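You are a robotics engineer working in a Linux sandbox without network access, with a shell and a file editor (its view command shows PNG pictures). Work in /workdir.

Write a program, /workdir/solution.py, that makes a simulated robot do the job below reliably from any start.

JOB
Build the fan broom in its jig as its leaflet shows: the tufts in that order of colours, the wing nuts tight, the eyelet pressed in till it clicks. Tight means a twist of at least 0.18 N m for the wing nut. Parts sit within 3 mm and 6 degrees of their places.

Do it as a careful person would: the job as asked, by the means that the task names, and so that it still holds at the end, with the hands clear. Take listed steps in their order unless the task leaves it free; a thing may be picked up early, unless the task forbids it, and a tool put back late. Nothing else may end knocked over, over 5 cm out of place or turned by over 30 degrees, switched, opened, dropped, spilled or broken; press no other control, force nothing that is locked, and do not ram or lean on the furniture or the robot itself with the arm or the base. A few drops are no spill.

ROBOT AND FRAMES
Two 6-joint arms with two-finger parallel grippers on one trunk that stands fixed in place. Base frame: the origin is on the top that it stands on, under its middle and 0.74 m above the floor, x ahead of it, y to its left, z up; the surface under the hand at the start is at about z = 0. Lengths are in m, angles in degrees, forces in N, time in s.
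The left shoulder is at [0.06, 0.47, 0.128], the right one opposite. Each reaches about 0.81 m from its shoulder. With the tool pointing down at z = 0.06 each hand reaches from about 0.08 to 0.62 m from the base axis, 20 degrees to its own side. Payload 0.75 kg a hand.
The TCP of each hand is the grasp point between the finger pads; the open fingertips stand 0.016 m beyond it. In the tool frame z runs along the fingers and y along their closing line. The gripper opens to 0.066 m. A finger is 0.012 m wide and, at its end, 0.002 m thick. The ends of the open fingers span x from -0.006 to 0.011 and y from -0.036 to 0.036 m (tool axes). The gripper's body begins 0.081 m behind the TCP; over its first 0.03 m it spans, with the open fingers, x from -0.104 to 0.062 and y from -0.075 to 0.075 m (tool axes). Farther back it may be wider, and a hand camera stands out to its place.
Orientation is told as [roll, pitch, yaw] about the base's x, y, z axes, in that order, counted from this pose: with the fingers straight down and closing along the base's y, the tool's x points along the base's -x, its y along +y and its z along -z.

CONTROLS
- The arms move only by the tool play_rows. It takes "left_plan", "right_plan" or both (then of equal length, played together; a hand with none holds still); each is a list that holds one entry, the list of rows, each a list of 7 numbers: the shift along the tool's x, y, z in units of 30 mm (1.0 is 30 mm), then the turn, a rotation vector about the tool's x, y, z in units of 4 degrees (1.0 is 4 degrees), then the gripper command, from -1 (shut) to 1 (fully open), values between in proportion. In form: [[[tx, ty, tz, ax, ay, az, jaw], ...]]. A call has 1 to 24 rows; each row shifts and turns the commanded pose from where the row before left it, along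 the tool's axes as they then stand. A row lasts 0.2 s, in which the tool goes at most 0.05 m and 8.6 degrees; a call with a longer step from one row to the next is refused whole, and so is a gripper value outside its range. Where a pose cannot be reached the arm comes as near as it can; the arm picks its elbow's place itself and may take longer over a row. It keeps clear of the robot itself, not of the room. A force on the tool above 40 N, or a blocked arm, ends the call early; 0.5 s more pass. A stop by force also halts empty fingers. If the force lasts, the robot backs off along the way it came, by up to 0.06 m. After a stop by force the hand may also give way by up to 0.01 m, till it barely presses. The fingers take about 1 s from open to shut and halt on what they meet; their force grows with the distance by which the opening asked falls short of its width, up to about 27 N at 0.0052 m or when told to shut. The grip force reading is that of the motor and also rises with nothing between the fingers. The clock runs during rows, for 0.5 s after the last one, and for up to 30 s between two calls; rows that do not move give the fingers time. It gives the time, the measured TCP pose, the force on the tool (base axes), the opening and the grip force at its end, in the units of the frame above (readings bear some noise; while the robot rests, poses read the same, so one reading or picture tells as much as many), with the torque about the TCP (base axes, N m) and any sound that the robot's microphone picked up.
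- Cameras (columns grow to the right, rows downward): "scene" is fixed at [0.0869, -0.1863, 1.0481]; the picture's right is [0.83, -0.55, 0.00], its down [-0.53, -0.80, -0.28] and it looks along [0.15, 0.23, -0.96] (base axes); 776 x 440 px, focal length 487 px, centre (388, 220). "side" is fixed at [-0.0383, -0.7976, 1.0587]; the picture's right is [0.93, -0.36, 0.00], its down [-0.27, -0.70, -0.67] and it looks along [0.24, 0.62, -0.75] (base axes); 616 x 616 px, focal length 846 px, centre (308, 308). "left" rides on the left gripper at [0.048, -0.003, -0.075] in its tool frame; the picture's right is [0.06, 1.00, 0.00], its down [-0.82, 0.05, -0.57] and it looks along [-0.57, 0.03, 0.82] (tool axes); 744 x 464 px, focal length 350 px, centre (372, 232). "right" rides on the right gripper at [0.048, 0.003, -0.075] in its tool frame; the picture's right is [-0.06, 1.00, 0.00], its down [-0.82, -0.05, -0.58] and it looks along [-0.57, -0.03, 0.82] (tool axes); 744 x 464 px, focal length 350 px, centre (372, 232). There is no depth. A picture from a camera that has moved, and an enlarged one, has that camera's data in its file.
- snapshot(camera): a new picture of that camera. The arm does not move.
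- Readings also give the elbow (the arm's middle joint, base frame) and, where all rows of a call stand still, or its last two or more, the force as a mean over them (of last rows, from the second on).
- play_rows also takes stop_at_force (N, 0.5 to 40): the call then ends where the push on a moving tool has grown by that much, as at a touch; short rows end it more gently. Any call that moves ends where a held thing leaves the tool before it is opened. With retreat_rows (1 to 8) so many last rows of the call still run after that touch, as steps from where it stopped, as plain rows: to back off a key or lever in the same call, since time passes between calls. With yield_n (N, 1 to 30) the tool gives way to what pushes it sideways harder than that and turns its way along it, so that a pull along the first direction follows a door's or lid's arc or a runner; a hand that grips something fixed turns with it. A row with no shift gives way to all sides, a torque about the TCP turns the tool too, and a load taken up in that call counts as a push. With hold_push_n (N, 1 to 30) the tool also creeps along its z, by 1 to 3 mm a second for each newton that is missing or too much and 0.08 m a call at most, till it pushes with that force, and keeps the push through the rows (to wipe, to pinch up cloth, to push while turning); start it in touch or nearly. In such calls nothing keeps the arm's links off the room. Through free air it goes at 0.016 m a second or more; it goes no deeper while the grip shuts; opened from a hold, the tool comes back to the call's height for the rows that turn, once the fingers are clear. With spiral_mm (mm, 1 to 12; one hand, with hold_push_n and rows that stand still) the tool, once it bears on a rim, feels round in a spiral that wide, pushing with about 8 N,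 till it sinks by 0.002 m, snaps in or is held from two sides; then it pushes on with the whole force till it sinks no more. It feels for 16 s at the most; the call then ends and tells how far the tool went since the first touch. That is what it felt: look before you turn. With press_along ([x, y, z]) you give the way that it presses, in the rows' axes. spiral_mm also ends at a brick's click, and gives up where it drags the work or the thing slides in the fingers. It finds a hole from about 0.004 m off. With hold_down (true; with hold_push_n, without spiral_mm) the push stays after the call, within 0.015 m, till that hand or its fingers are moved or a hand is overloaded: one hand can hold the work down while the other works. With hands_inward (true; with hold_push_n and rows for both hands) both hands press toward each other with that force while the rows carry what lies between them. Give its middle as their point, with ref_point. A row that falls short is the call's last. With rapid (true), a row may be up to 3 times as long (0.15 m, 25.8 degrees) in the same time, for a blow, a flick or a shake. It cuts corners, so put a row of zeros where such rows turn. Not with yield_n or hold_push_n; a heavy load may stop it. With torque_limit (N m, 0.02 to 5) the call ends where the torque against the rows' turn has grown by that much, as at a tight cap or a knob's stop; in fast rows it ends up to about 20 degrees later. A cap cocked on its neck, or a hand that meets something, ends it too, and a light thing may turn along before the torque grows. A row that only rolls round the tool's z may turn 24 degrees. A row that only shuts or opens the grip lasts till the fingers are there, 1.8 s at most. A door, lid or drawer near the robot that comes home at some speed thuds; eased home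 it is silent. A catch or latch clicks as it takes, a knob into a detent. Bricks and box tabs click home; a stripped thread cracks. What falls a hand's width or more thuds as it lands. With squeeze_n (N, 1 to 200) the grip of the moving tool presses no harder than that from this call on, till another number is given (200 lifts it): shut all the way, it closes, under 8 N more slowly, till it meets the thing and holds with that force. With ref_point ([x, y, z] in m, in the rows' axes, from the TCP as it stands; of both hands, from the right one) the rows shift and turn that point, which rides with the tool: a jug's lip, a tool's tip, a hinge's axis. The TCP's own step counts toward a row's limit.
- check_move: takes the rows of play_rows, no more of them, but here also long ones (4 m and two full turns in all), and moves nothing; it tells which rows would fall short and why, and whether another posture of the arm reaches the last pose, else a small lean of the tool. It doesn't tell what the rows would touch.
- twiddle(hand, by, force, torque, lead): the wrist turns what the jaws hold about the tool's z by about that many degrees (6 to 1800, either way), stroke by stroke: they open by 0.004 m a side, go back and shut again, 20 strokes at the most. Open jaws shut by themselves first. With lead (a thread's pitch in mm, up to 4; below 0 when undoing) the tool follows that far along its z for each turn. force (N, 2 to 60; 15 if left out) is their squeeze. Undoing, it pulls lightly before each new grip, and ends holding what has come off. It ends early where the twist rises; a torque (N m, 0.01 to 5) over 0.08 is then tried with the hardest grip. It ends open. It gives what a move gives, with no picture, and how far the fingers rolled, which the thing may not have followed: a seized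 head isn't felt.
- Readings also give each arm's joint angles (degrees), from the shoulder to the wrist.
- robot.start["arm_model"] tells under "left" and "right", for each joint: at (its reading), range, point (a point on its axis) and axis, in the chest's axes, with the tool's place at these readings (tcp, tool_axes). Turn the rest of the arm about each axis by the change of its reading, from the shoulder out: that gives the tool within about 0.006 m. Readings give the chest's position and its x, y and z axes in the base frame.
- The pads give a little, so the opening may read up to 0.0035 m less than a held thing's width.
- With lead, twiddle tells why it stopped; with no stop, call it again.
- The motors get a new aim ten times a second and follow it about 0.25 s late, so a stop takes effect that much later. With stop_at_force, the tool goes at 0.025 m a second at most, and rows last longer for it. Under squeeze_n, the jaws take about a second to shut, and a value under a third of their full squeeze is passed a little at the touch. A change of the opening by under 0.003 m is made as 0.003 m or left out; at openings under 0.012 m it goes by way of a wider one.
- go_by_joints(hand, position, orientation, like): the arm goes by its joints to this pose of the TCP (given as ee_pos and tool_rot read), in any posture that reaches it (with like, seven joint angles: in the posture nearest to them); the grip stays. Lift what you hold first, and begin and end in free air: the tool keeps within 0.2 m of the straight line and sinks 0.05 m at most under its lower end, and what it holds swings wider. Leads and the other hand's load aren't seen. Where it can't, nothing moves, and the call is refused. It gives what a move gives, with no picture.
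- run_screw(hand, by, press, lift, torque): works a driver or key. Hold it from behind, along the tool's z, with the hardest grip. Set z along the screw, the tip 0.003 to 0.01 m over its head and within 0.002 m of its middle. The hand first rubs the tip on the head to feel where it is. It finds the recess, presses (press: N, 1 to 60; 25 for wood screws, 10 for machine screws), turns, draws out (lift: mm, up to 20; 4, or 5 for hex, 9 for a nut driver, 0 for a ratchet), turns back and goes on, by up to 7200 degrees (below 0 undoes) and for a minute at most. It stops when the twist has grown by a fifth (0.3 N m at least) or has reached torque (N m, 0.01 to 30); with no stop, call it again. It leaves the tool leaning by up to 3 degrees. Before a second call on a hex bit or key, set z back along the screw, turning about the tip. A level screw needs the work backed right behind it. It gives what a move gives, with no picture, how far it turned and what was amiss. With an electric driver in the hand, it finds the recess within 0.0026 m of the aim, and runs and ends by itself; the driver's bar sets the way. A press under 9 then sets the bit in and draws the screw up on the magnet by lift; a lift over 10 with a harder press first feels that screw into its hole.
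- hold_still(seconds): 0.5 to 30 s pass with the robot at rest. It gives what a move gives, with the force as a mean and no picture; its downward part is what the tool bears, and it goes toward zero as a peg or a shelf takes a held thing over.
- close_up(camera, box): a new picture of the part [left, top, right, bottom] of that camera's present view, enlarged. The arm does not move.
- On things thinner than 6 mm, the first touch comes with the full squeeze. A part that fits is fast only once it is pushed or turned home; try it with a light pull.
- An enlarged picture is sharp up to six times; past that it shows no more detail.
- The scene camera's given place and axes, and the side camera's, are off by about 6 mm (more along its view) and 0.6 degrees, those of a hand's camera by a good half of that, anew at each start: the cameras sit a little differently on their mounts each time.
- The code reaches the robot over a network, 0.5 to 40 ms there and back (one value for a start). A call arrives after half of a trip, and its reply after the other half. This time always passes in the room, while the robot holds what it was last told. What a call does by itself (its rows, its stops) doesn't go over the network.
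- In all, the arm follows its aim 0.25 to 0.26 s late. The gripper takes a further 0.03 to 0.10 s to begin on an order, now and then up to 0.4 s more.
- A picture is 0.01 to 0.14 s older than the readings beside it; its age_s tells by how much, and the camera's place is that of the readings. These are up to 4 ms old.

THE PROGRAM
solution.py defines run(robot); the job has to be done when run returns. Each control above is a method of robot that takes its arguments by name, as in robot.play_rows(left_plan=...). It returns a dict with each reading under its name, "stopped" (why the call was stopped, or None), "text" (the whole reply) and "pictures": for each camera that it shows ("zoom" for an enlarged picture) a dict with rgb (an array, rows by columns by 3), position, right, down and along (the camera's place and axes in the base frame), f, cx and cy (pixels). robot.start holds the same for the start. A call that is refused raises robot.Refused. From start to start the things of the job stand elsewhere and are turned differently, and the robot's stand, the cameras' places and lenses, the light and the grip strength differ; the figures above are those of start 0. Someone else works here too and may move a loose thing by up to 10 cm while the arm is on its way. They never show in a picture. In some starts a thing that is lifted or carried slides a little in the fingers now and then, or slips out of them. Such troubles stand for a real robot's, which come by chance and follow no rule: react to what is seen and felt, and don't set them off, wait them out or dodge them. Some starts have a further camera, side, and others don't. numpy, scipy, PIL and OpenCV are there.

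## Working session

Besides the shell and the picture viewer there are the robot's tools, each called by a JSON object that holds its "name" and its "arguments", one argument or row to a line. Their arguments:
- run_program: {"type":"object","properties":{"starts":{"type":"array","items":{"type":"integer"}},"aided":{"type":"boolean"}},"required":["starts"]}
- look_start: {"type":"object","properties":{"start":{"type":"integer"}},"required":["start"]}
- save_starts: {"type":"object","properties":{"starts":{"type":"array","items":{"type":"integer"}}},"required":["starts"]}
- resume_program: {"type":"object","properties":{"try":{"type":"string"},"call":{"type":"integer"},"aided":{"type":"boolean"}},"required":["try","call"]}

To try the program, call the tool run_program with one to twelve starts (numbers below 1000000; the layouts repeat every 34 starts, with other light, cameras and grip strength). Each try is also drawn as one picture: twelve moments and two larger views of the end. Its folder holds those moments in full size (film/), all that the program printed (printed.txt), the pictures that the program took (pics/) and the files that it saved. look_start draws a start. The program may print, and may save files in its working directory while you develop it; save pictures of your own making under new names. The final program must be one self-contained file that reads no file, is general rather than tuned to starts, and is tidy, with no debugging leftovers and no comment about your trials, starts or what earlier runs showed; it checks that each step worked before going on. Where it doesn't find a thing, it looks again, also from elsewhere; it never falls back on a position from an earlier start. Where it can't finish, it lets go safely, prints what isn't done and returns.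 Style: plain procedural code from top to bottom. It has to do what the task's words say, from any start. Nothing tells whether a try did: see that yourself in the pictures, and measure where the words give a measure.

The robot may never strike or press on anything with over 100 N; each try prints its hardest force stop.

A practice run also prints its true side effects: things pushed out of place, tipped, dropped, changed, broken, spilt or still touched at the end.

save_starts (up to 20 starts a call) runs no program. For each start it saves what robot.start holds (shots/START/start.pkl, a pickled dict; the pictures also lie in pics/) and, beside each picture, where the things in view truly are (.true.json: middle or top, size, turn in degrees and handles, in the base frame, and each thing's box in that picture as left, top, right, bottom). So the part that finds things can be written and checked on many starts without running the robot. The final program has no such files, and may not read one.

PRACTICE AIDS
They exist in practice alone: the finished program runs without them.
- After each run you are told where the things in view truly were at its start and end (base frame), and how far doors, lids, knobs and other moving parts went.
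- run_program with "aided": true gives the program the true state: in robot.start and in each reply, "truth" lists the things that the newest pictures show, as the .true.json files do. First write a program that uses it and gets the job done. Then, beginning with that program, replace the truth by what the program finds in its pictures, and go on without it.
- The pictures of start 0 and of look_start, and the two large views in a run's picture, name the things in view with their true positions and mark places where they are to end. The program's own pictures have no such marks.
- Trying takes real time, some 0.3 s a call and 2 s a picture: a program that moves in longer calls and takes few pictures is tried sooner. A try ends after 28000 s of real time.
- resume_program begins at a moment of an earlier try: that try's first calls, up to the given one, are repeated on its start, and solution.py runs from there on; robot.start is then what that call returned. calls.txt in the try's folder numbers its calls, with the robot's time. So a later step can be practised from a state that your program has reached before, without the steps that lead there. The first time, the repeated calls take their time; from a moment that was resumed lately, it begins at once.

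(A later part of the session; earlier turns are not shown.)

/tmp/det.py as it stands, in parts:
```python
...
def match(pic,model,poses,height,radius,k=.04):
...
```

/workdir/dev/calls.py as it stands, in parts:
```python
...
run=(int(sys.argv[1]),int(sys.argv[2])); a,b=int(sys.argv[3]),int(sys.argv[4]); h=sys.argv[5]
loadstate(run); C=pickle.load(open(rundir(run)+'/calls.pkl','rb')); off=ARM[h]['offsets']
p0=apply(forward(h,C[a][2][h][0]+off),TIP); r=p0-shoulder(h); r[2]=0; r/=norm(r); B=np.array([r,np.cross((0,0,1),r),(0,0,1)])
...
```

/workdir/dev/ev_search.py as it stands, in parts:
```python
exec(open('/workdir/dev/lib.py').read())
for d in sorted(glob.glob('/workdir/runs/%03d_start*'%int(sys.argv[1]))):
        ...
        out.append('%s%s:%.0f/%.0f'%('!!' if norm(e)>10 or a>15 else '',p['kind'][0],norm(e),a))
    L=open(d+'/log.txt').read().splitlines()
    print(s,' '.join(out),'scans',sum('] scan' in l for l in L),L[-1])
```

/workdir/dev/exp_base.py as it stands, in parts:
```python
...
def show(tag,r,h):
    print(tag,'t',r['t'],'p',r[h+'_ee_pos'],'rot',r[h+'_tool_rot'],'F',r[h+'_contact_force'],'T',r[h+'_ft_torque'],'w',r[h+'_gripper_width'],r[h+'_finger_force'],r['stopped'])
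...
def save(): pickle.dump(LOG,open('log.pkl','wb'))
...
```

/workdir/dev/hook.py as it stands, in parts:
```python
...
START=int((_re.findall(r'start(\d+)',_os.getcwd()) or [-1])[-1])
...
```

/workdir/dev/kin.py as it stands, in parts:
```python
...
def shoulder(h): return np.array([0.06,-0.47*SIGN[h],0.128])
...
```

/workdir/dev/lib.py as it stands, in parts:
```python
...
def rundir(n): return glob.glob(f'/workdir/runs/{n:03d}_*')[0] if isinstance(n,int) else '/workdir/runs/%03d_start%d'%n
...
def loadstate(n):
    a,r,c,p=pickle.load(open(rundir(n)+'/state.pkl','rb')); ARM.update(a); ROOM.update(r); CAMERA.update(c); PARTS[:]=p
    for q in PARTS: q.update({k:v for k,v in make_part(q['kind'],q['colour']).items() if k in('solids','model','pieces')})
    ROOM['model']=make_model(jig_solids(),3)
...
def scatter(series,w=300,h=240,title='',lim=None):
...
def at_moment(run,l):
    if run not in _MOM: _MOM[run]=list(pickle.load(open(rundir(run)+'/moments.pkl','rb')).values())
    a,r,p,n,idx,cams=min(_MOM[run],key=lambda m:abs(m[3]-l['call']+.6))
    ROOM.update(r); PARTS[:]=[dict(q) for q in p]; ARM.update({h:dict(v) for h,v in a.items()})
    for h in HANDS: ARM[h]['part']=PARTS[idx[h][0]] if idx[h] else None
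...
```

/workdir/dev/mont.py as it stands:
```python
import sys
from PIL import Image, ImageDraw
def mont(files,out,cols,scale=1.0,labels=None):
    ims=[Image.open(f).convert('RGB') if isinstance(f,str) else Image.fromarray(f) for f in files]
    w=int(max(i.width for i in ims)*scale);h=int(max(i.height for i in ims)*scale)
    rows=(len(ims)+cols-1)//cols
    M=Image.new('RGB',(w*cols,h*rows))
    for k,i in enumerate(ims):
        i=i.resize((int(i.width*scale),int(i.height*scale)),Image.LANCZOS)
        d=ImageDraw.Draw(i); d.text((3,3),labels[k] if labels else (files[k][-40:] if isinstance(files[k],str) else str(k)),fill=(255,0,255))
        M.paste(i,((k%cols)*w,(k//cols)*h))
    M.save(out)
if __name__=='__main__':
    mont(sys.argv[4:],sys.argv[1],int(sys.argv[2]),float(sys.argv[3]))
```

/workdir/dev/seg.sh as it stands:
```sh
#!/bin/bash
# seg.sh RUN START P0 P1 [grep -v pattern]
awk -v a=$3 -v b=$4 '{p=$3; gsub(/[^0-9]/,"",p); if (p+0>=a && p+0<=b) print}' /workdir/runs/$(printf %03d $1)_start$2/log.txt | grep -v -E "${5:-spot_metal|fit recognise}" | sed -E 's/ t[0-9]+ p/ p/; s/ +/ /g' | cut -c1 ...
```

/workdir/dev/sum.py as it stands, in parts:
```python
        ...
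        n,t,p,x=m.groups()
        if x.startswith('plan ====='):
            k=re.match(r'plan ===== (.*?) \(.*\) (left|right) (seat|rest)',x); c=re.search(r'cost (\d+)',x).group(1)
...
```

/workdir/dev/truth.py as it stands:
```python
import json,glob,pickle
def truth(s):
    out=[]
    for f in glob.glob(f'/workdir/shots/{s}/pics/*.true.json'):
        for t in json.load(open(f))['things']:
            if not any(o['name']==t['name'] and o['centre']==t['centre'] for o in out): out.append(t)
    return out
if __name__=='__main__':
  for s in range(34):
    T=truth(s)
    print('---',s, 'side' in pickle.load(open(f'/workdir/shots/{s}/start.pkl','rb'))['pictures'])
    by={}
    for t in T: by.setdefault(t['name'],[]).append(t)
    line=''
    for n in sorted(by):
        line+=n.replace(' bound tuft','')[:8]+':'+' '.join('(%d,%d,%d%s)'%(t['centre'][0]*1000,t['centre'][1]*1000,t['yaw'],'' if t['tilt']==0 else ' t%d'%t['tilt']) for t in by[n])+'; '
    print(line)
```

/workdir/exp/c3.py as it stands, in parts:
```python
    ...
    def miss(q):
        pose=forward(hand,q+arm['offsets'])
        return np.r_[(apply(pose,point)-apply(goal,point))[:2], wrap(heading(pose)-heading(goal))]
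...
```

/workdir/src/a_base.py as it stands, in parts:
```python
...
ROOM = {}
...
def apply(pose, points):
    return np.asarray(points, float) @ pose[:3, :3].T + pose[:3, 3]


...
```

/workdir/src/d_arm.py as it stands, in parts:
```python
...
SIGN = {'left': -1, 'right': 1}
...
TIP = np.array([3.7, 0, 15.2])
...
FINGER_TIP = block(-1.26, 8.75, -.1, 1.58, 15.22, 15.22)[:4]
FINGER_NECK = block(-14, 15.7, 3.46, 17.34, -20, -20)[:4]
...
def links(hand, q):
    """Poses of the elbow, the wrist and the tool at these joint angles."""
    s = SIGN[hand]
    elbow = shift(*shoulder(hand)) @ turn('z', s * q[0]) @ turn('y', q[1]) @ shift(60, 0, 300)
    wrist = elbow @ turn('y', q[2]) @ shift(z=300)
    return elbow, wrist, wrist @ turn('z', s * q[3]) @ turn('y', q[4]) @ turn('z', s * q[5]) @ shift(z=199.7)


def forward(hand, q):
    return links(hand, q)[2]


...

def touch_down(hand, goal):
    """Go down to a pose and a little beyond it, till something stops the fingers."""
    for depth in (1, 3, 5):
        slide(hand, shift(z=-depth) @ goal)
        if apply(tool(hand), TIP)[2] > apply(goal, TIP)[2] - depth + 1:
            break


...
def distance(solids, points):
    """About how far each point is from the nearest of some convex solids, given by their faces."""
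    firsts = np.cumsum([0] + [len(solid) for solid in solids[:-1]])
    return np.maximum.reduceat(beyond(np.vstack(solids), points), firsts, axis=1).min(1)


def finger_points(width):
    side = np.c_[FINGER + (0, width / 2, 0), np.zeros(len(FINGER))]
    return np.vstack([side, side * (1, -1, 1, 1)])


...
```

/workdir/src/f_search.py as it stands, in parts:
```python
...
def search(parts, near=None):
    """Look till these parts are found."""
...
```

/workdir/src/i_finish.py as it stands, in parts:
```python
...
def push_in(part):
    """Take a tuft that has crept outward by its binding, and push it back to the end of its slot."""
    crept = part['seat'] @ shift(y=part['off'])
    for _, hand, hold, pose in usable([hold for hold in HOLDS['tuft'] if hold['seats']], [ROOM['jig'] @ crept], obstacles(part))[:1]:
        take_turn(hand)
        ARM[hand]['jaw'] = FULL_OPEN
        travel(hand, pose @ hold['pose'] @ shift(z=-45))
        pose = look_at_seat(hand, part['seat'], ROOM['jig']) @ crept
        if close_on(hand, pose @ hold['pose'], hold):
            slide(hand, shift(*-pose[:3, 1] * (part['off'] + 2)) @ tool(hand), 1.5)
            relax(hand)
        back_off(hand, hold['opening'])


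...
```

```bash
cd /workdir/dev; cat > miss.py <<'EOF'
# miss.py RUN START: every close_on with tip heights and widths
exec(open('/workdir/dev/lib.py').read())
run=(int(sys.argv[1]),int(sys.argv[2])); loadstate(run)
M=sorted(pickle.load(open(rundir(run)+'/moments.pkl','rb')).values(),key=lambda m:m[3]); C=pickle.load(open(rundir(run)+'/calls.pkl','rb'))
import re
lines=open(rundir(run)+'/log.txt').read().splitlines()
ev=[(int(re.match(r'\[(\d+)',l).group(1)),l) for l in lines if re.search(r'\] (pick (TROUBLE|True)|plan =====)',l)]
plan=None; byn={m[3]:m for m in M}
for n,l in ev:
    if 'plan' in l: plan=l; continue
    if 'nut' not in plan or 'rest' not in plan: continue
    h='left' if ' left ' in plan else 'right'
    print(re.sub(r'cpu.*','',plan.replace('plan ===== ','')),'=>',l.split('] pick')[1][:40])
    out=[]
    for i in range(n-1,max(0,n-22),-1):
        c=C[i]
        if 'pick' not in c[6] : break
        if 'close_on' in c[6] and i+1 in byn:
            a=byn[i+1][0][h]; T=forward(h,a['q']+a['offsets']); w=a['width']
            low=apply(T,finger_points(w)[:,:3])[:,2].min()
            out.append('%s %s low%.1f w%.1f'%([s for s in c[6] if s in('jaws','settle','touch_down','relax','close_on')][0][:3],apply(T,TIP).round(1),low,w))
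    print('     ',' | '.join(out[::-1][-5:]))
EOF
python3 miss.py 48 6; python3 miss.py 48 14; python3 miss.py 48 21;  python3 miss.py 48 1
```

```text
[118 t63 p31] nut ([246, 126, 7], 140, 90) left rest [  90. -205.] w10/16 lean 34,47 cost 19  =>  True width 8.9 cpu 3.7
      set [239.3 134.1   5.8] low2.8 w15.9 | set [239.2 133.8   4.6] low1.7 w15.9 | set [238.8 133.2   6.9] low3.9 w15.9 | rel [239.5 132.6   7.3] low4.2 w15.9 | jaw [239.6 132.7   7.2] low4.2 w8.9
[960 t732 p205] nut ([148, -320, 7], 159, 90) right rest [ 530. -465.] w36/50 lean 34,45 cost 18  =>  True width 35.6 cpu 3.5
      set [ 149.  -315.1    5.5] low2.7 w50.0 | set [ 148.6 -316.4    5.5] low2.6 w50.0 | set [ 148.3 -316.7    5. ] low2.1 w50.0 | rel [ 148.5 -316.4    4.8] low1.9 w50.0 | jaw [ 148.6 -316.3    4.9] low2.0 w34.6
[1220 t1049 p239] nut ([272, -277, 7], -54, 90) right rest [ 530. -465.] w10/16 lean 34,47 cost 20  =>  TROUBLE the fingers missed the nut
      set [ 261.8 -265.5    6.6] low3.7 w16.7 | set [ 260.6 -268.1    5. ] low2.1 w16.7 | set [ 261.3 -267.8    5. ] low2.1 w16.7 | rel [ 260.9 -267.4    6.2] low3.3 w16.7 | jaw [ 261.7 -266.5    7.2] low4.3 w0.0
[1244 t1094 p242] nut ([274, -274, 7], -62, 90) right rest [ 530. -465.] w36/50 lean 24,55 cost 19  =>  TROUBLE the fingers missed the nut
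      set [ 270.9 -276.     6.8] low4.4 w49.7 | set [ 271.4 -276.7    6.4] low4.0 w49.7 | tou [ 273.2 -274.8    4.2] low1.6 w49.7 | rel [ 272.5 -274.7    4.3] low1.7 w49.7 | jaw [ 274.6 -273.7    7. ] low4.8 w0.0
[1266 t1123 p244] nut ([276, -275, 7], -62, 90) right rest [ 350. -465.] w10/16 lean 40,42 cost 20  =>  TROUBLE the nut was not where it had be
      
[1280 t1157 p249] nut ([320, -255, 7], 121, 90) right rest [ 530. -465.] w36/50 lean 29,50 cost 18  =>  TROUBLE the nut slipped out of the fing
      clo [ 326.  -250.9    9.4] low6.8 w50.0 | set [ 323.1 -253.2    4.3] low1.7 w50.0 | tou [ 323.2 -253.     2.9] low0.5 w50.0 | rel [ 323.3 -253.1    3. ] low0.6 w50.0 | jaw [ 323.5 -253.     3.1] low0.6 w33.8
[1299 t1208 p253] nut ([309, -259, 7], 135, 90) right rest [ 530. -465.] w36/50 lean 29,50 cost 18  =>  TROUBLE the fingers missed the nut
      set [ 311.7 -255.4    5.1] low2.6 w50.0 | set [ 311.2 -255.8    4.7] low2.2 w50.0 | tou [ 310.9 -256.     3.1] low0.6 w50.0 | rel [ 311.2 -255.7    3.8] low1.3 w50.0 | jaw [ 311.9 -255.5    4.1] low1.7 w0.0
[1317 t1233 p255] nut ([308, -259, 7], 135, 90) right rest [ 530. -465.] w10/16 lean 29,53 cost 21  =>  TROUBLE the nut was not where it had be
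      set [ 311.7 -255.4    5.1] low2.6 w50.0 | set [ 311.2 -255.8    4.7] low2.2 w50.0 | tou [ 310.9 -256.     3.1] low0.6 w50.0 | rel [ 311.2 -255.7    3.8] low1.3 w50.0 | jaw [ 311.9 -255.5    4.1] low1.7 w0.0
[1328 t1246 p258] nut ([287, -301, 7], -21, 90) right rest [ 530. -465.] w36/50 lean 34,45 cost 17  =>  TROUBLE the fingers missed the nut
      set [ 285.2 -304.5    6. ] low3.1 w50.0 | set [ 284.3 -303.5    5.8] low2.8 w50.0 | tou [ 285.5 -303.5    3.8] low0.9 w50.0 | rel [ 286.  -302.8    5.2] low2.3 w50.0 | jaw [ 285.9 -302.7    6.4] low3.5 w0.0
[1351 t1278 p260] nut ([285, -302, 7], -21, 90) right rest [ 350. -465.] w36/50 lean 40,40 cost 17  =>  TROUBLE the nut was not where it had be
      
[1359 t1296 p263] nut ([272, -266, 6], -95, 65) right rest [ 470. -465.] w36/50 lean 39,55 cost 26  =>  True width 34.6 cpu 3.9
      set [ 269.6 -259.9    6.2] low2.6 w50.0 | set [ 269.6 -259.9    5.8] low2.3 w50.0 | tou [ 269.7 -259.3    4.9] low1.3 w50.8 | rel [ 270.  -259.2    5.1] low1.5 w50.2 | jaw [ 269.4 -257.8    5.8] low2.2 w34.6
[889 t603 p174] nut ([339, -228, 7], 136, 90) right rest [ 530. -466.] w10/16 lean 32,47 cost 23  =>  TROUBLE the fingers missed the nut
      set [ 350.7 -233.1    4.9] low0.5 w16.5 | set [ 350.4 -233.3    5.2] low0.8 w16.5 | set [ 349.7 -234.1    5. ] low0.5 w16.5 | rel [ 349.5 -234.2    5.2] low0.7 w16.5 | jaw [ 349.6 -234.1    5.3] low2.5 w0.0
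[910 t642 p177] nut ([337, -233, 7], 131, 90) right rest [  50. -186.] w10/16 lean 27,48 cost 30  =>  True width 8.9 cpu 6.3
      set [ 337.6 -219.8   10.1] low5.9 w16.7 | set [ 337.3 -221.1    8.1] low3.8 w17.0 | set [ 336.3 -222.1    7.1] low2.9 w16.5 | rel [ 336.3 -222.4    7.2] low3.0 w16.7 | jaw [ 336.3 -222.4    7.5] low4.1 w8.9
[1130 t976 p204] nut ([292, -468, 7], 93, 90) right rest [ 530. -466.] w36/50 lean 34,45 cost 16  =>  True width 34.6 cpu 3.6
      set [ 295.5 -468.7    3.7] low0.9 w50.0 | set [ 293.3 -468.3    3.8] low0.9 w50.0 | set [ 293.1 -468.3    3.8] low0.9 w50.0 | rel [ 293.5 -468.3    3.5] low0.7 w50.0 | jaw [ 293.7 -468.3    3.5] low0.6 w34.6
[1565 t1298 p232] nut ([148, 26, 7], -129, 90) left rest [ 170. -186.] w36/50 lean 29,50 cost 18  =>  True width 34.6 cpu 2.4
      set [146.   26.4   7.4] low4.6 w50.5 | set [146.1  26.6   7.1] low4.3 w50.5 | set [146.5  28.3   6. ] low3.5 w50.5 | rel [146.1  28.7   5.8] low3.2 w50.5 | jaw [146.7  27.9   6. ] low3.4 w34.6
[983 t675 p186] nut ([230, -269, 7], -36, 90) right rest [ 530. -516.] w10/16 lean 29,51 cost 21  =>  TROUBLE the fingers missed the nut
      set [ 236.9 -280.9    7.1] low4.5 w16.6 | set [ 236.9 -280.9    7.1] low4.5 w16.6 | set [ 236.8 -280.6    6.3] low3.7 w16.6 | rel [ 237.1 -281.5    8.7] low6.1 w16.6 | jaw [ 237.5 -281.2    9.2] low6.7 w0.0
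[1032 t712 p189] nut ([226, -259, 7], -29, 90) right rest [ 530. -516.] w10/16 lean 34,48 cost 21  =>  True width 9.2 cpu 4.7
      set [ 236.3 -267.1    7.7] low4.7 w16.6 | set [ 234.8 -266.9    7.1] low4.2 w16.6 | set [ 234.9 -266.9    7.2] low4.3 w16.6 | rel [ 235.2 -266.7    7.4] low4.5 w16.6 | jaw [ 235.6 -266.3    7.8] low4.9 w9.2
[1242 t1021 p216] nut ([546, -110, 7], 10, 90) right rest [ 350. -516.] w10/16 lean 40,42 cost 20  =>  True width 9.2 cpu 3.3
      jaw [ 534.7 -129.6   19.2] low15.9 w16.8 | clo [ 535.9 -119.5    8.1] low4.7 w16.8 | set [ 535.9 -118.     5.6] low2.3 w16.8 | rel [ 536.  -118.     5.6] low2.3 w16.6 | jaw [ 536.  -118.     5.6] low2.3 w9.2
[1445 t1330 p243] nut ([469, -327, 7], 72, 90) right rest [ 530. -516.] w36/50 lean 29,50 cost 17  =>  True width 34.6 cpu 5.6
      set [ 474.  -329.7    5.6] low3.1 w50.5 | set [ 473.9 -329.7    5.6] low3.1 w50.5 | set [ 473.3 -328.3    5.4] low2.9 w50.5 | rel [ 473.8 -327.7    6.2] low3.7 w50.5 | jaw [ 474.6 -328.1    5.9] low3.4 w34.6
[1279 t571 p170] nut ([172, -174, 7], -85, 90) right rest [ 50. 164.] w36/50 lean 34,45 cost 17  =>  True width 34.5 cpu 3.1
      set [ 170.  -175.6    5.7] low2.6 w50.0 | set [ 170.2 -175.9    5. ] low1.9 w50.0 | set [ 169.8 -175.1    6.4] low3.2 w50.0 | rel [ 169.6 -174.9    6.4] low3.2 w50.0 | jaw [ 169.6 -174.4    6.4] low3.3 w34.5
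[1357 t601 p175] nut ([136, -181, 6], -71, 65) right rest [150. -56.] w36/50 lean 39,55 cost 26  =>  True width 34.5 cpu 3.5
      set [ 134.3 -182.     7.1] low3.5 w50.0 | set [ 134.3 -182.1    7. ] low3.4 w50.0 | tou [ 134.9 -181.5    4.5] low0.9 w50.0 | rel [ 134.8 -181.5    4.5] low0.9 w50.0 | jaw [ 134.8 -181.3    4.7] low1.1 w34.5
[1654 t910 p202] nut ([347, -172, 7], -161, 90) right rest [150. -56.] w36/42 lean 35,44 cost 28  =>  TROUBLE the fingers missed the nut
      clo [ 345.  -161.8   14.7] low11.4 w41.5 | set [ 344.9 -161.9   14.6] low11.2 w41.5 | set [ 344.9 -162.    14.6] low11.2 w41.5 | set [ 345.  -162.    14.6] low11.2 w41.5 | rel [ 344.8 -162.    14.7] low11.3 w42.0
[1726 t942 p204] nut ([347, -173, 7], -162, 90) left rest [ 70. 104.] w36/42 lean 35,45 cost 26  =>  TROUBLE the nut was gone when the hand 
      
[1794 t988 p210] nut ([347, -172, 7], -162, 90) right rest [150. -56.] w10/16 lean 32,47 cost 30  =>  TROUBLE the fingers missed the nut
      set [ 325.6 -165.3   19.1] low14.6 w14.7 | set [ 324.8 -166.    19. ] low14.4 w16.5 | set [ 325.5 -165.4   19. ] low14.5 w15.2 | set [ 324.9 -165.7   19. ] low14.4 w16.3 | rel [ 324.9 -165.7   19.1] low14.5 w16.5
[1865 t1048 p212] nut ([346, -173, 7], -162, 90) right rest [150. -56.] w36/42 lean 35,45 cost 30  =>  TROUBLE the fingers missed the nut
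      clo [ 343.6 -160.8   14.7] low11.4 w41.5 | set [ 343.6 -160.9   14.6] low11.2 w41.5 | set [ 343.6 -160.8   14.6] low11.2 w41.5 | set [ 343.6 -160.9   14.5] low11.1 w41.8 | rel [ 343.4 -160.9   14.6] low11.1 w41.8
[1926 t1069 p214] nut ([346, -172, 7], -162, 90) left rest [ 70. 104.] w36/42 lean 35,45 cost 32  =>  TROUBLE the nut was gone when the hand 
      
[1995 t1113 p220] nut ([347, -172, 7], -162, 90) right rest [150. -56.] w10/16 lean 32,47 cost 36  =>  TROUBLE the fingers missed the nut
      clo [ 328.7 -167.3   16.9] low12.4 w15.2 | set [ 328.9 -167.1   16.8] low12.3 w15.0 | set [ 328.9 -167.1   16.8] low12.4 w14.7 | set [ 329.  -167.1   16.8] low12.4 w14.7 | rel [ 328.4 -167.5   16.8] low12.3 w15.8
[2058 t1164 p222] nut ([346, -172, 7], -162, 90) right rest [150. -56.] w36/42 lean 29,50 cost 35  =>  TROUBLE the fingers missed the nut
      clo [ 344.9 -162.3   15. ] low12.0 w41.5 | set [ 345.  -162.3   14.9] low11.8 w41.3 | set [ 344.9 -162.4   14.8] low11.6 w41.5 | set [ 345.  -162.4   14.7] low11.4 w41.5 | rel [ 344.7 -162.4   14.8] low11.5 w41.5
[2123 t1192 p224] nut ([347, -173, 7], -162, 90) right rest [150. -56.] w36/42 lean 35,45 cost 36  =>  TROUBLE the fingers missed the nut
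      clo [ 344.3 -162.    14.8] low11.4 w41.5 | set [ 344.4 -162.    14.8] low11.4 w41.3 | set [ 344.4 -162.1   14.7] low11.3 w41.5 | set [ 344.4 -162.2   14.7] low11.3 w41.5 | rel [ 344.2 -162.1   14.9] low11.4 w41.8
[2188 t1222 p226] nut ([347, -172, 7], -162, 90) left rest [ 70. 104.] w36/42 lean 35,45 cost 38  =>  TROUBLE the nut was gone when the hand 
      
[2258 t1273 p232] nut ([347, -172, 7], -162, 90) right rest [150. -56.] w10/16 lean 32,47 cost 42  =>  TROUBLE the fingers missed the nut
      clo [ 327.8 -166.7   17.7] low13.2 w15.8 | set [ 327.9 -166.7   17.7] low13.1 w15.5 | set [ 328.  -166.5   17.7] low13.1 w15.5 | set [ 328.  -166.5   17.7] low13.1 w15.5 | rel [ 327.5 -166.9   17.7] low13.1 w16.5
[2320 t1327 p234] nut ([346, -172, 7], -162, 90) right rest [150. -56.] w10/16 lean 27,56 cost 42  =>  TROUBLE the fingers missed the nut
      clo [ 329.3 -168.4   16.9] low12.7 w15.5 | set [ 330.  -168.8   16.7] low12.5 w15.2 | set [ 330.  -168.8   16.7] low12.4 w15.2 | set [ 330.  -168.7   16.7] low12.4 w15.2 | rel [ 329.5 -169.1   16.6] low12.3 w16.3
```

```bash
cd /workdir/dev; ./py <<'EOF'
rows=[]
for d in sorted(glob.glob('/workdir/runs/04[5-8]_*')):
    try: C=pickle.load(open(d+'/calls.pkl','rb'))
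    except Exception as e: continue
    st=int(d.split('start')[1])
    for a,b in zip(C,C[1:]):
        if b[0]!='play_rows' or a[2] is None or len(b[3])!=1 or b[4]: continue
        h=b[3][0]; s=b[6]
        if not ('slide' in s[:4]) or 'touch_down' in s or 'tighten' in s or 'press_home' in s or 'push_in' in s: continue
        q0=a[2][h][0]; q,c=b[2][h]
        e,w,t=links(h,q); sh=shoulder(h); u=np.array([np.cos(np.radians(q[0]*SIGN[h])),np.sin(np.radians(q[0]*SIGN[h])),0])
        re,rw,rt=[(p[:3,3]-sh)@u for p in (e,w,t)]
        rows.append(np.r_[st,h=='left',q-q0,c-q,re,rw,rt,q])
R=np.array(rows); print(R.shape); np.save('/tmp/sag.npy',R)
ims=[]
for j,x,nm in ((1,R[:,15],'sh vs rw'),(2,R[:,15]-R[:,14],'el vs rw-re'),(4,R[:,16]-R[:,15],'wp vs rt-rw')):
    up=R[:,2+j]>.8; dn=R[:,2+j]<-.8
    ims.append(scatter([(x[up],R[up,8+j]),(x[dn],R[dn,8+j])],450,400,nm,(x.min(),x.max(),-2.5,1.)))
cv2.imwrite('/workdir/viz/show.png',np.hstack(ims)[...,::-1])
EOF
```

```text
(1453, 23)
```

View /workdir/viz/show.png

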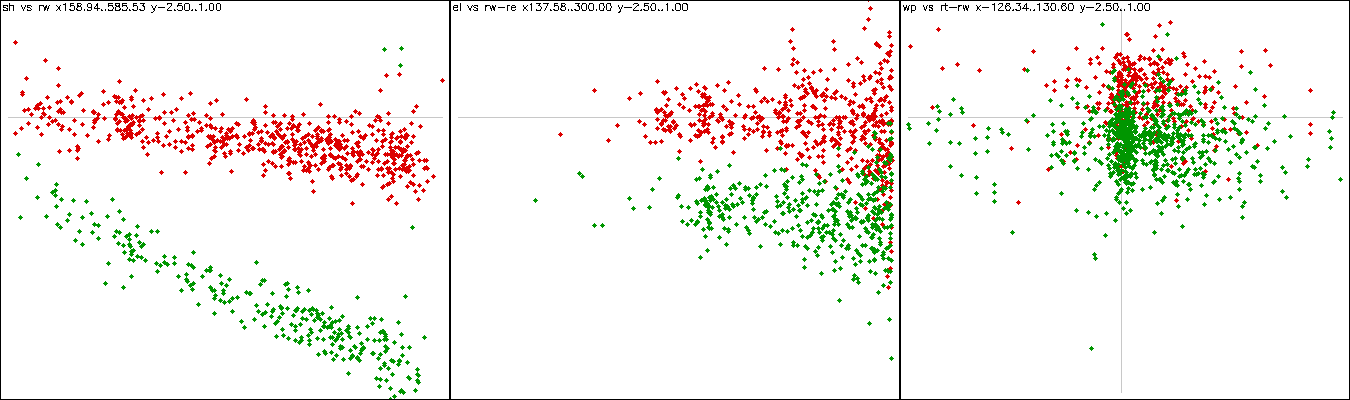

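```bash
cd /workdir/dev; ./py <<'EOF'
R=np.load('/tmp/sag.npy')
for j,X,nm in ((1,np.c_[np.ones(len(R)),R[:,15]],'sh rw'),(1,np.c_[np.ones(len(R)),R[:,14],R[:,15]-R[:,14],R[:,16]-R[:,15]],'sh all'),(2,np.c_[np.ones(len(R)),R[:,15]-R[:,14]],'el'),(2,np.c_[np.ones(len(R)),R[:,15]-R[:,14],R[:,16]-R[:,15]],'el all'),(4,np.c_[np.ones(len(R)),R[:,16]-R[:,15]],'wp'),(0,np.c_[np.ones(len(R)),R[:,15]],'waist')):
    for s in (1,-1):
        m=s*R[:,2+j]>.8
        f=least_squares(lambda p:X[m]@p-R[m,8+j],np.zeros(X.shape[1]),loss='soft_l1',f_scale=.1)
        print(nm,s,m.sum(),(f.x*np.r_[1,[1000]*(X.shape[1]-1)]).round(3),'mad %.3f'%(1.48*np.median(np.abs(f.fun))))
# per start
X=np.c_[np.ones(len(R)),R[:,15]]
for st in np.unique(R[:,0]):
  for h in (0,1):
    out=[]
    for s in (1,-1):
        m=s*R[:,3]>.8; p=np.linalg.lstsq(X[m],R[m,9],rcond=None)[0]; k=m&(R[:,0]==st)&(R[:,1]==h)
        out.append(np.median(R[k,9]-X[k]@p) if k.sum()>3 else np.nan)
    print(int(st),h,np.round(out,2),end=' | ')
EOF
grep -n "SAG\|FRICTION" ../src/*.py | cut -c1-190
```

```text
sh rw 1 647 [ 0.27 -1.17] mad 0.145
sh rw -1 315 [-0.01 -4.12] mad 0.154
sh all 1 647 [-0.07 -1.84  0.58  0.05] mad 0.144
sh all -1 315 [-0.3  -4.66 -2.63 -1.31] mad 0.138
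el 1 556 [ 0.38 -1.6 ] mad 0.257
el -1 442 [-0.42 -1.65] mad 0.252
el all 1 556 [ 0.33 -1.43 -1.69] mad 0.253
el all -1 442 [-0.43 -1.63  0.09] mad 0.251
wp 1 397 [ 0.22 -1.37] mad 0.251
wp -1 797 [-0.2  -0.47] mad 0.253
waist 1 78 [ 0.27 -0.33] mad 0.167
waist -1 94 [-0.15  0.06] mad 0.118
0 0 [nan nan] | 0 1 [ 0.04 -0.05] | 1 0 [ 0.04 -0.17] | 1 1 [-0.02  0.02] | 3 0 [ 0. nan] | 3 1 [-0.04  0.03] | 4 0 [-0.05 -0.15] | 4 1 [-0.01 -0.09] | 6 0 [-0.02 -0.08] | 6 1 [ 0.03 -0.06] | 7 0 [nan nan] | 7 1 [-0.01 -0.08] | 9 0 [ 0.  -0.1] | 9 1 [-0.02 -0.01] | 14 0 [-0.08 -0.04] | 14 1 [-0.07  0.03] | 17 0 [ 0.06 -0.01] | 17 1 [ 0.04 -0.18] | 18 0 [-0.1  -0.11] | 18 1 [-0.02  0.02] | 21 0 [-0.08 -0.09] | 21 1 [ 0.07 -0.13] | 22 0 [0.1  0.11] | 22 1 [ 0.02 -0.03] | 27 0 [-0.02  0.05] | 27 1 [-0.04 -0.01] | 29 0 [nan nan] | 29 1 [-0.05  0.03] | 31 0 [-0.2  nan] | 31 1 [ 0.03 -0.15] | 32 0 [ 0.01 -0.07] | 32 1 [ 0.05 -0.03] | ../src/d_arm.py:6:SAG = np.array([0, -1., -.55, 0, 0, 0])
../src/d_arm.py:7:FRICTION = np.array([.12, .7, .35, .15, .2, .25])
../src/d_arm.py:114:    miss = untwist(inv(arm['sent']) @ forward(hand, arm['q'] + SAG))
../src/d_arm.py:123:        pose = ARM[hand]['sent'] = shift(z=height) @ forward(hand, ARM[hand]['q'] + SAG)
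../src/d_arm.py:137:        poses.append(forward(hand, q + SAG + urge * FRICTION * np.clip((q - last) / FINE, -1, 1)))
../src/h_handle.py:254:    lead = np.clip((sent - arm['q']) * np.sign(step), FRICTION, 3 * FRICTION) * np.clip(step / FINE, -1, 1)
```

```bash
cd /workdir/dev; ./py <<'EOF'
run=(48,1); loadstate(run)
M=sorted(pickle.load(open(rundir(run)+'/moments.pkl','rb')).values(),key=lambda m:m[3]); byn={m[3]:m for m in M}
for n in (1660,1662,1663,1664,1666,1805,1806,1807):
    if n not in byn: continue
    a=byn[n][0]['right']; T=forward('right',a['q']+a['offsets']); w=a['width']
    # dense finger
    P=np.vstack([FINGER_TIP+(FINGER_NECK-FINGER_TIP)*s for s in np.linspace(0,1,30)]).reshape(30,4,3)
    P=np.vstack([(P[:,i]*t+P[:,j]*(1-t)) for i,j in((0,1),(1,2),(2,3),(3,0)) for t in np.linspace(0,1,12)])+(0,w/2,0)
    P=np.vstack([P,P*(1,-1,1)]); D=distance(ROOM['fittings'],apply(T,P)); k=D.argmin()
    D2=distance(ROOM['fittings'],apply(T,finger_points(w)[:,:3]))
    print(n,'tip',apply(inv(ROOM['jig'])@T,TIP).round(1),'w',round(w),'dense %.1f'%D[k],P[k].round(1),apply(inv(ROOM['jig'])@T,P[k]).round(1),'sparse %.1f'%D2.min(), 'z',(inv(ROOM['jig'])@T)[:3,2].round(2))
print(apply(inv(ROOM['jig']),(347,-172,7)),ROOM['jig'][:2,3])
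EOF
python3 show.py 48 1 202 203 210 211
```

```text
1662 tip [   6.4 -118.3   20. ] w 42 dense 3.7 [ 10.9 -22.    4.3] [ -18.3 -113.7   24.7] sparse 5.1 z [ 0.18 -0.54 -0.82]
1663 tip [   7.6 -120.4   14.7] w 42 dense 0.3 [ 8.8 20.6 15.2] [  26.  -110.    12.3] sparse 0.3 z [ 0.2  -0.53 -0.83]
1664 tip [   7.6 -120.6   14.6] w 42 dense 0.3 [ 8.8 20.6 15.2] [  25.9 -110.    12.3] sparse 0.3 z [ 0.2  -0.53 -0.83]
1666 tip [   7.6 -120.6   14.6] w 42 dense 0.3 [ 8.8 20.6 15.2] [  25.9 -110.1   12.3] sparse 0.3 z [ 0.2  -0.53 -0.83]
1805 tip [ -14.6 -124.2   23.8] w 30 dense 1.1 [ 8.8 15.7 15.2] [  -4.6 -111.1   24.6] sparse 1.3 z [ 0.45 -0.29 -0.84]
1807 tip [ -14.5 -124.1   23.8] w 30 dense 1.1 [ 8.8 15.7 15.2] [  -4.5 -111.1   24.6] sparse 1.2 z [ 0.45 -0.29 -0.84]
[   9.7  -130.64    7.  ] [337.97 -41.31]
```

View /workdir/viz/show.png

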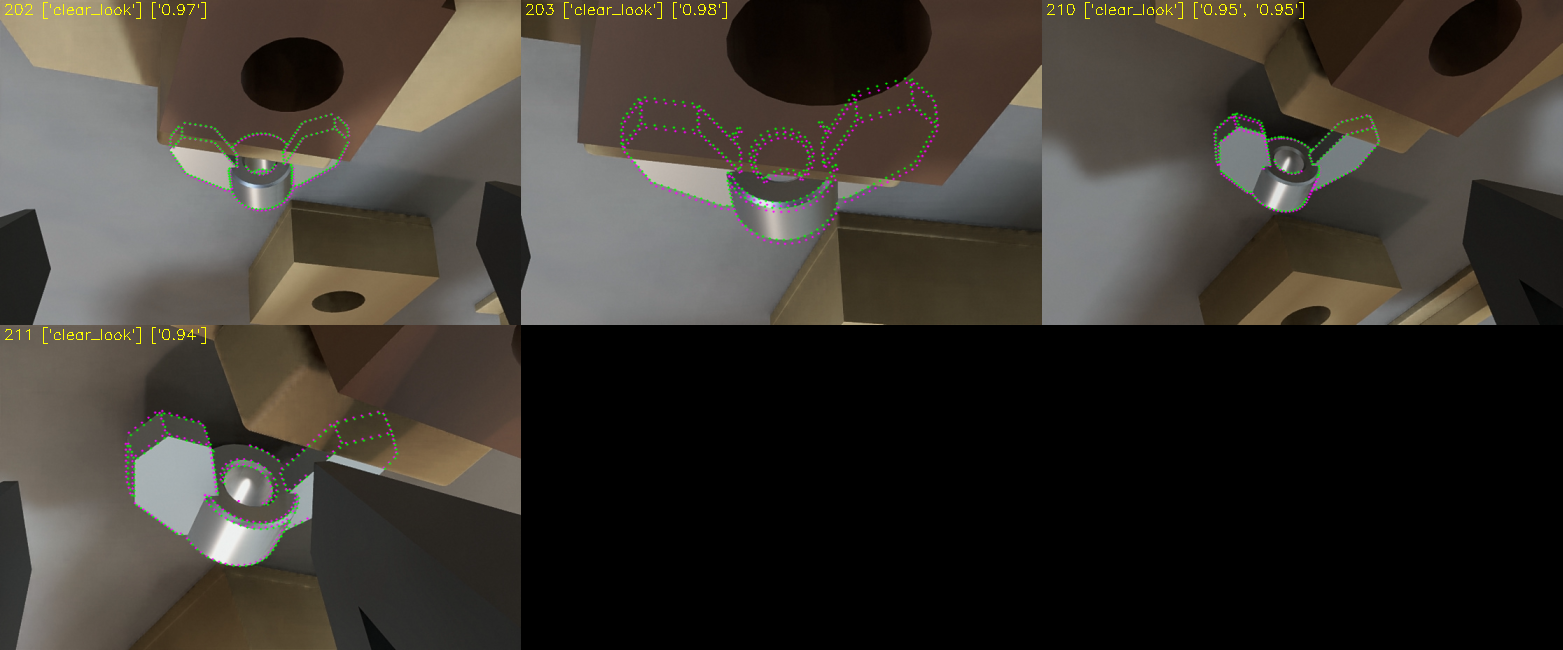

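```bash
cd /workdir; W=220 dev/seg.sh 48 6 112 129 'spot_metal|fit recognise|fit_both|sink|lower' | head -40; W=260 dev/seg.sh 48 14 262 276 'spot_metal|fit recognise|fit_both|sink|lower' | head -50
```

```text
[656 p112] held ['try_seat'] [ 1.1 -0.3 1.2] 0.84/1 [('err', [-2, 0, -1], 'tilt 1/9')]
[662 p113] held ['try_seat'] [ 2.1 -0.7 -2.1] 0.82/1 [('err', [-1, 2, -2], 'tilt 1/9')]
[667 p113] try_seat True (-0.2, 0)
[671 p114] look_at_seat ['0.83', '0.83', '0.83'] [-0.4 0.5 -0.2] [-0.5 0.4 0.2 0. 0. 0. ]
[672 p115] fit fit_coloured tuft 0.82 58 [ 3. 4.2 -0.3 0.1 -0.1 -2.6]
[672 p115] fit fit_coloured tuft 0.76 54 [-0. -1.3 -0.1 0. -0. -1.3]
[672 p115] check_seat True [-0.2 -1.7 -0.3 0.1 -0. -1.5] [([491, 52, 27], -127.0, 0, [0.02, 0.034])]
[675 p116] look_at_seat ['0.81', '0.80', '0.80'] [-1.1 -0.2 -0.3] [-0.1 0.2 -0.4 0. 0. 0. ]
[679 p118] look_at_seat ['0.86', '0.86', '0.86'] [-1.3 -0.1 -0.2] [-0.2 0.4 -0.4 0. 0. 0. ]
[683 p120] look_at_seat ['0.75', '0.75', '0.75'] [-0.9 -0.5 0.3] [-0. 0.2 -0.5 0. 0. 0. ]
[684 p121] stray_tufts [-18.7, 0.3, -0.2, -0.2, inf, 0.3, inf, -18.7, -0.2, -0.2, -0.2, -0.7, inf, -0.7, -18.7, -0.2, -0.2, inf, -0.2, inf, -0.2] ASTRAY [(0, np.float64(-18.3))] cpu 2.1
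[687 p122] look_at_seat ['0.80', '0.80', '0.80'] [-1.1 0. -0.1] [-0. 0.2 -0.4 0. 0. 0. ]
[691 p124] look_at_seat ['0.87', '0.87', '0.87'] [-1.1 -0.3 -0.1] [-0.2 0.4 -0.4 0. 0. 0. ]
[692 p125] stray_tufts [0.3, -0.2, -0.2, inf, 0.3, inf, -0.2, -0.7, -0.2, -0.7, inf, -0.7]
[692 p125] check_seat False unseen [([383, 13, 104], -12.0, 90, [0.02, 0.187])]
[695 p126] scan left missing []
[695 p126] search True [('tuft', ([402, 32, 7], -5, 0))]
[701 p128] inspect ([395, 55, 37], -5, 8) [-0. -0.13 0.99] [('err', [-3, 0, 1], -95.0, 173)] cpu 3.0
[701 p128] plan ===== blue tuft ([395, 55, 37], -5, 8) left seat w13/24 lean 7,0 cost 2
[704 p129] fit fit_coloured tuft 0.94 45 [ 1.2 2.2 -1.4 -0.2 0. -0.4]
[704 p129] fit fit_coloured tuft 0.96 46 [ 0.2 -1. -1.1 -0.2 0. -0. ]
[704 p129] find_again ([395, 54, 36], -5, 8)
[1781 p262] held ['pick'] [-0.3 0.3 -0.4] 0.78/1 [('err', [-3, -2, -2], 'tilt 0/0')]
[1781 p262] pick True width 20.5
[1784 p263] held ['look_past'] [ 0. -0. -0.] 0.88/1 [('err', [-3, -2, 0], 'tilt 0/0')]
[1785 p264] look_at_seat ['0.96', '0.96', '0.96'] [-2.1 1. 0.3] [ 0. -1.4 0.5 0.5 1. -0.1]
[1786 p265] find_mark [ 0. -0.1]
[1794 p266] held ['try_seat'] [ 0.1 -0.1 0.1] 0.85/1 [('err', [-3, -2, 1], 'tilt 0/0')]
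[1800 p267] held ['try_seat'] [-0. 0.1 -0. ] 0.90/1 [('err', [-3, -2, 0], 'tilt 0/0')]
[1802 p267] try_seat True (-0.2, 0)
[1806 p268] look_at_seat ['0.84', '0.85', '0.85'] [-0. -0.1 -0.2] [ 0. -1.4 0.6 0.4 1. -0.1]
[1807 p269] fit find_in_seat eyelet 0.81 167 [ 0.3 0.4 -0.2 -0.2 -0.1 -0.4]
[1807 p269] check_seat True [ 0.3 -0.5 -0.2 -0.1 -0.2 -0.4] [([334, -174, 30], -71.0, 0, [0.019, 0.04])]
[1810 p270] look_at_seat ['0.83', '0.89', '0.89'] [ 1.3 1.1 -0. ] [-0.1 -1.3 0.5 0.3 1. -0.2]
[1814 p272] look_at_seat ['0.85', '0.85', '0.84'] [0.4 1.1 0. ] [ 0. -1.5 0.3 0.4 1. -0.2]
[1815 p273] stray_tufts [0.3, 0.8, -0.7, 0.8, -0.7, 1.3, inf, -2.2, -1.7, -3.7, -1.7, inf, inf, -2.7] cpu 2.3
[1818 p274] fit press_home eyelet 0.79 183 [-2.1 1.3 0.7 0.1 0.3 1.8]
[1823 p274] STOP stopped in row 6 (right hand): the force on the tool passed its limit at 46 N (the readings are from after the ['play_rows', 'press_home', 'advance']
[1823 p274] heard: snap
[1828 p274] press_home True
[1831 p275] look_at_seat ['0.89', '0.89', '0.87'] [ 1. 1.2 -0.1] [-0. -1.3 0.4 0.3 1. -0.3]
```

```bash
cd /workdir; W=260 dev/seg.sh 48 14 275 316 'spot_metal|fit recognise|fit_both|sink|lower|roll|STOP' | head -60; cd dev; COLS=4 S=.55 RAW=1 python3 show.py 48 6 105 106 108 110 113 114 116 118; cp ../viz/show.png ../viz/a.png;  COLS=3 S=.7 RAW=1 python3 show.py 48 14 270 272 275 277 279 269
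```

```text
[1831 p275] look_at_seat ['0.89', '0.89', '0.87'] [ 1. 1.2 -0.1] [-0. -1.3 0.4 0.3 1. -0.3]
[1835 p277] look_at_seat ['0.85', '0.85', '0.84'] [ 0.8 1. -1.5] [-0.1 -1.4 0.2 0.4 1. -0.3]
[1839 p279] look_at_seat ['0.92', '0.92', '0.92'] [ 0.1 0.4 -0.8] [-0.1 -1.3 0.3 0.3 1. -0.3]
[1840 p280] stray_tufts [2.3, 2.3, 1.8, 2.3, 1.8, 2.3, inf, 3.3, 3.8, 1.8, 3.8, inf, inf, 2.8, 2.3, 2.8, 1.3, 2.8, 0.8, 1.3, inf] ASTRAY [(0, np.float64(2.7)), (1, np.float64(2.7)), (3, np.float64(2.7)), (6, np.float64(3.2))] cpu 3.3
[1843 p281] look_at_seat ['0.84', '0.85', '0.85'] [0.4 0.9 0.2] [-0.2 -1.7 0.3 0.2 1. -0.4]
[1844 p282] look_at_nut foot 45.7 yaw 6 [([336, -5, 55], -175.0, 0, [0.045, 0.065])] cpu 2.1
[1861 p282] loosen ([332, -9, 56], 6, 0) [([336, -7, 55], -71.0, 0, [0.045, 0.065])] cpu 2.2
[1866 p283] look_at_seat ['0.85', '0.83', '0.84'] [ 0.6 -0.9 -0.2] [-0.5 0.2 -0.2 0.4 1. -0.2]
[1870 p283] WATCH [('broom', [0, 1], -90.0)] ['play_rows', 'play', 'jaws']
[1871 p283] WATCH [(2, [0, 0], 'r0.0'), ('clamp', [1, 1], -90.0), ('broom', [1, 0], -90.0)] ['play_rows', 'play', 'glide']
[1876 p283] push_in 2.7 w 65.9
[1879 p284] look_at_seat ['0.84', '0.84', '0.85'] [ 1.1 -1.5 0.1] [-0.5 0.7 -0.1 0.4 1. -0.1]
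[1885 p284] WATCH [(1, [1, 0], 'r0.2'), (0, [0, 1], 'r1.0'), (3, [2, -1], 'r0.4'), ('broom', [0, 0], -90.0)] ['play_rows', 'play', 'jaws']
[1891 p284] push_in 2.7 w 65.6
[1894 p285] look_at_seat ['0.83', '0.82', '0.83'] [ 1.3 -0.7 0.4] [-0.3 0.5 0.2 0.4 1. 0. ]
[1899 p285] WATCH [(-1, [0, 0], 'r0.0')] ['play_rows', 'play', 'jaws']
[1905 p285] push_in 2.7 w 65.6
[1908 p286] look_at_seat ['0.80', '0.81', '0.83'] [ 0.1 -2.1 -0.1] [-0.5 0.5 0.1 0.3 0.9 -0.1]
[1914 p286] WATCH [(2, [-1, 1], 'r0.5'), (1, [-1, 1], 'r0.8'), (0, [-1, 2], 'r2.0'), (-1, [-1, 1], 'r1.2'), (-2, [-2, 1], 'r1.7'), (3, [0, 0], 'r0.0'), ('clamp', [0, 2], -90.0), ('broom', [0, 1], -90.0)] ['play_rows', 'play', 'jaws']
[1915 p286] WATCH [(1, [0, 0], 'r0.0'), (3, [1, -1], 'r-0.2'), ('clamp', [0, 1], -90.0), ('broom', [0, 0], -90.0)] ['play_rows', 'play', 'glide']
[1916 p286] WATCH [(2, [0, 0], 'r0.0'), (0, [0, 1], 'r1.0'), (-2, [-1, 2], 'r2.2'), ('clamp', [1, 2], -90.0), ('broom', [0, 1], -90.0)] ['play_rows', 'play', 'glide']
[1920 p286] push_in 3.2 w 65.6
[1923 p287] look_at_seat ['0.81', '0.82', '0.82'] [ 1.4 -0.8 -0.1] [-0.4 0.5 0.2 0.4 0.9 0. ]
[1927 p289] look_at_seat ['0.90', '0.90', '0.90'] [ 1.1 -0.4 0. ] [-0.5 0.5 0.2 0.4 0.9 0. ]
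[1931 p291] look_at_seat ['0.79', '0.79', '0.79'] [ 1.2 -1. -0.2] [-0.6 0.4 0.2 0.3 0.8 -0. ]
[1932 p292] stray_tufts [1.3, 1.8, 0.3, 1.8, inf, 1.8, inf, 0.3, 0.8, -0.7, 0.8, -0.7, inf, -0.2, 0.3, 0.3, -0.7, inf, -0.7, inf, -0.2] ASTRAY [(5, np.float64(2.2))] cpu 4.0
[1937 p293] look_at_seat ['0.94', '0.94', '0.93'] [0.6 0.7 0.7] [-0.4 0.4 0.3 0.4 0.9 -0. ]
[1938 p294] look_at_nut foot 46.0 yaw 82 [([253, -14, 55], 82.0, 0, [0.045, 0.065])] cpu 2.3
[1951 p294] loosen ([250, -17, 56], 83, 0) [([253, -12, 55], -174.0, 0, [0.045, 0.065])] cpu 2.4
[1957 p295] look_at_seat ['0.86', '0.86', '0.86'] [1. 1.7 0.4] [ 0.1 -1.5 0.5 0.6 0.8 0.2]
[1962 p295] WATCH [('broom', [0, 2], -91.0)] ['play_rows', 'play', 'jaws']
[1963 p295] WATCH [(-3, [0, 1], 'r0.8'), (2, [0, 0], 'r0.0'), (1, [1, 0], 'r0.2'), (0, [0, 1], 'r1.0'), (-1, [0, 1], 'r1.0'), (-2, [0, 2], 'r1.8'), (3, [2, -1], 'r0.4'), ('clamp', [1, 1], -90.0), ('broom', [0, 0], -90.0)] ['play_rows', 'play', 'glide']
[1968 p295] push_in 2.2 w 65.6
[1971 p296] look_at_seat ['0.80', '0.81', '0.80'] [ 1.7 -1.1 -0. ] [-0.3 0.4 0.4 0.3 0.6 0.2]
[1975 p298] look_at_seat ['0.91', '0.90', '0.91'] [ 1.3 -0.4 -0. ] [-0.4 0.4 0.4 0.6 0.6 0.2]
[1976 p299] stray_tufts [0.8, 1.3, -0.2, 0.8, inf, 1.3, inf, 0.3, 0.8, -0.7, 0.8, -0.7, inf, -0.2] cpu 2.4
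[1981 p300] look_at_seat ['0.87', '0.86', '0.86'] [ 0.4 -0.9 0.2] [-0.4 0.1 0.4 0.4 0.9 -0. ]
[1982 p301] look_at_nut foot 46.0 yaw 109 [([336, -8, 55], -71.0, 0, [0.045, 0.065])] cpu 2.8
[2005 p301] feels_tight True
[2011 p302] look_at_seat ['0.88', '0.87', '0.88'] [ 0.3 -0.6 0.1] [-0.1 0.4 0.6 0.4 0.6 0.1]
[2012 p303] look_at_nut foot 45.4 yaw 10 [([336, -7, 55], -170.0, 0, [0.045, 0.065])] cpu 2.1
[2012 p303] tighten True cpu 5.0
[2015 p304] look_at_seat ['0.89', '0.89', '0.90'] [ 0.8 -0.6 0. ] [ 0.2 0.4 0.6 0.5 0.8 -0.1]
[2019 p306] look_at_seat ['0.83', '0.82', '0.81'] [ 0.4 -0.1 -0.1] [ 0.3 -0.2 0.3 0.5 0.4 -0.1]
[2020 p307] stray_tufts [0.3, 0.8, -0.2, 0.8, -0.2, 0.8, inf, 0.3, 0.3, -0.7, 0.3, inf, inf, 0.3]
[2023 p308] look_at_seat ['0.93', '0.92', '0.92'] [0.6 1.4 0.6] [ 0.1 0.3 0.6 0.5 0.8 -0. ]
[2024 p309] look_at_nut foot 46.0 yaw 7 [([253, -14, 55], -174.0, 0, [0.045, 0.065])]
[2053 p309] feels_tight True
[2058 p310] look_at_seat ['0.95', '0.95', '0.95'] [0.6 0.9 0.5] [ 0. 0.4 0.6 0.5 0.9 -0. ]
[2059 p311] look_at_nut foot 45.7 yaw 87 [([253, -14, 55], 87.0, 0, [0.045, 0.065])] cpu 2.6
[2059 p311] tighten True cpu 4.5
[2062 p312] look_at_seat ['0.90', '0.90', '0.89'] [ 0.8 -0.8 -0.6] [ 0.2 0.6 0.6 0.3 0.9 -0.2]
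[2066 p314] look_at_seat ['0.83', '0.83', '0.86'] [ 0.3 -0.6 -0.1] [ 0.2 -0.1 0.3 0.4 0.7 -0.2]
[2067 p315] stray_tufts [0.8, 1.3, 0.3, 0.8, 0.3, 1.3, inf, -0.2, 0.3, -1.2, 0.3, inf, inf, -0.2] cpu 2.1
[2067 p315] SECOND PASS
[2070 p316] look_at_seat ['0.96', '0.96', '0.96'] [-0.5 -1.5 -0.1] [ 0.3 -0.1 0.2 0.3 0.6 -0.2]
```

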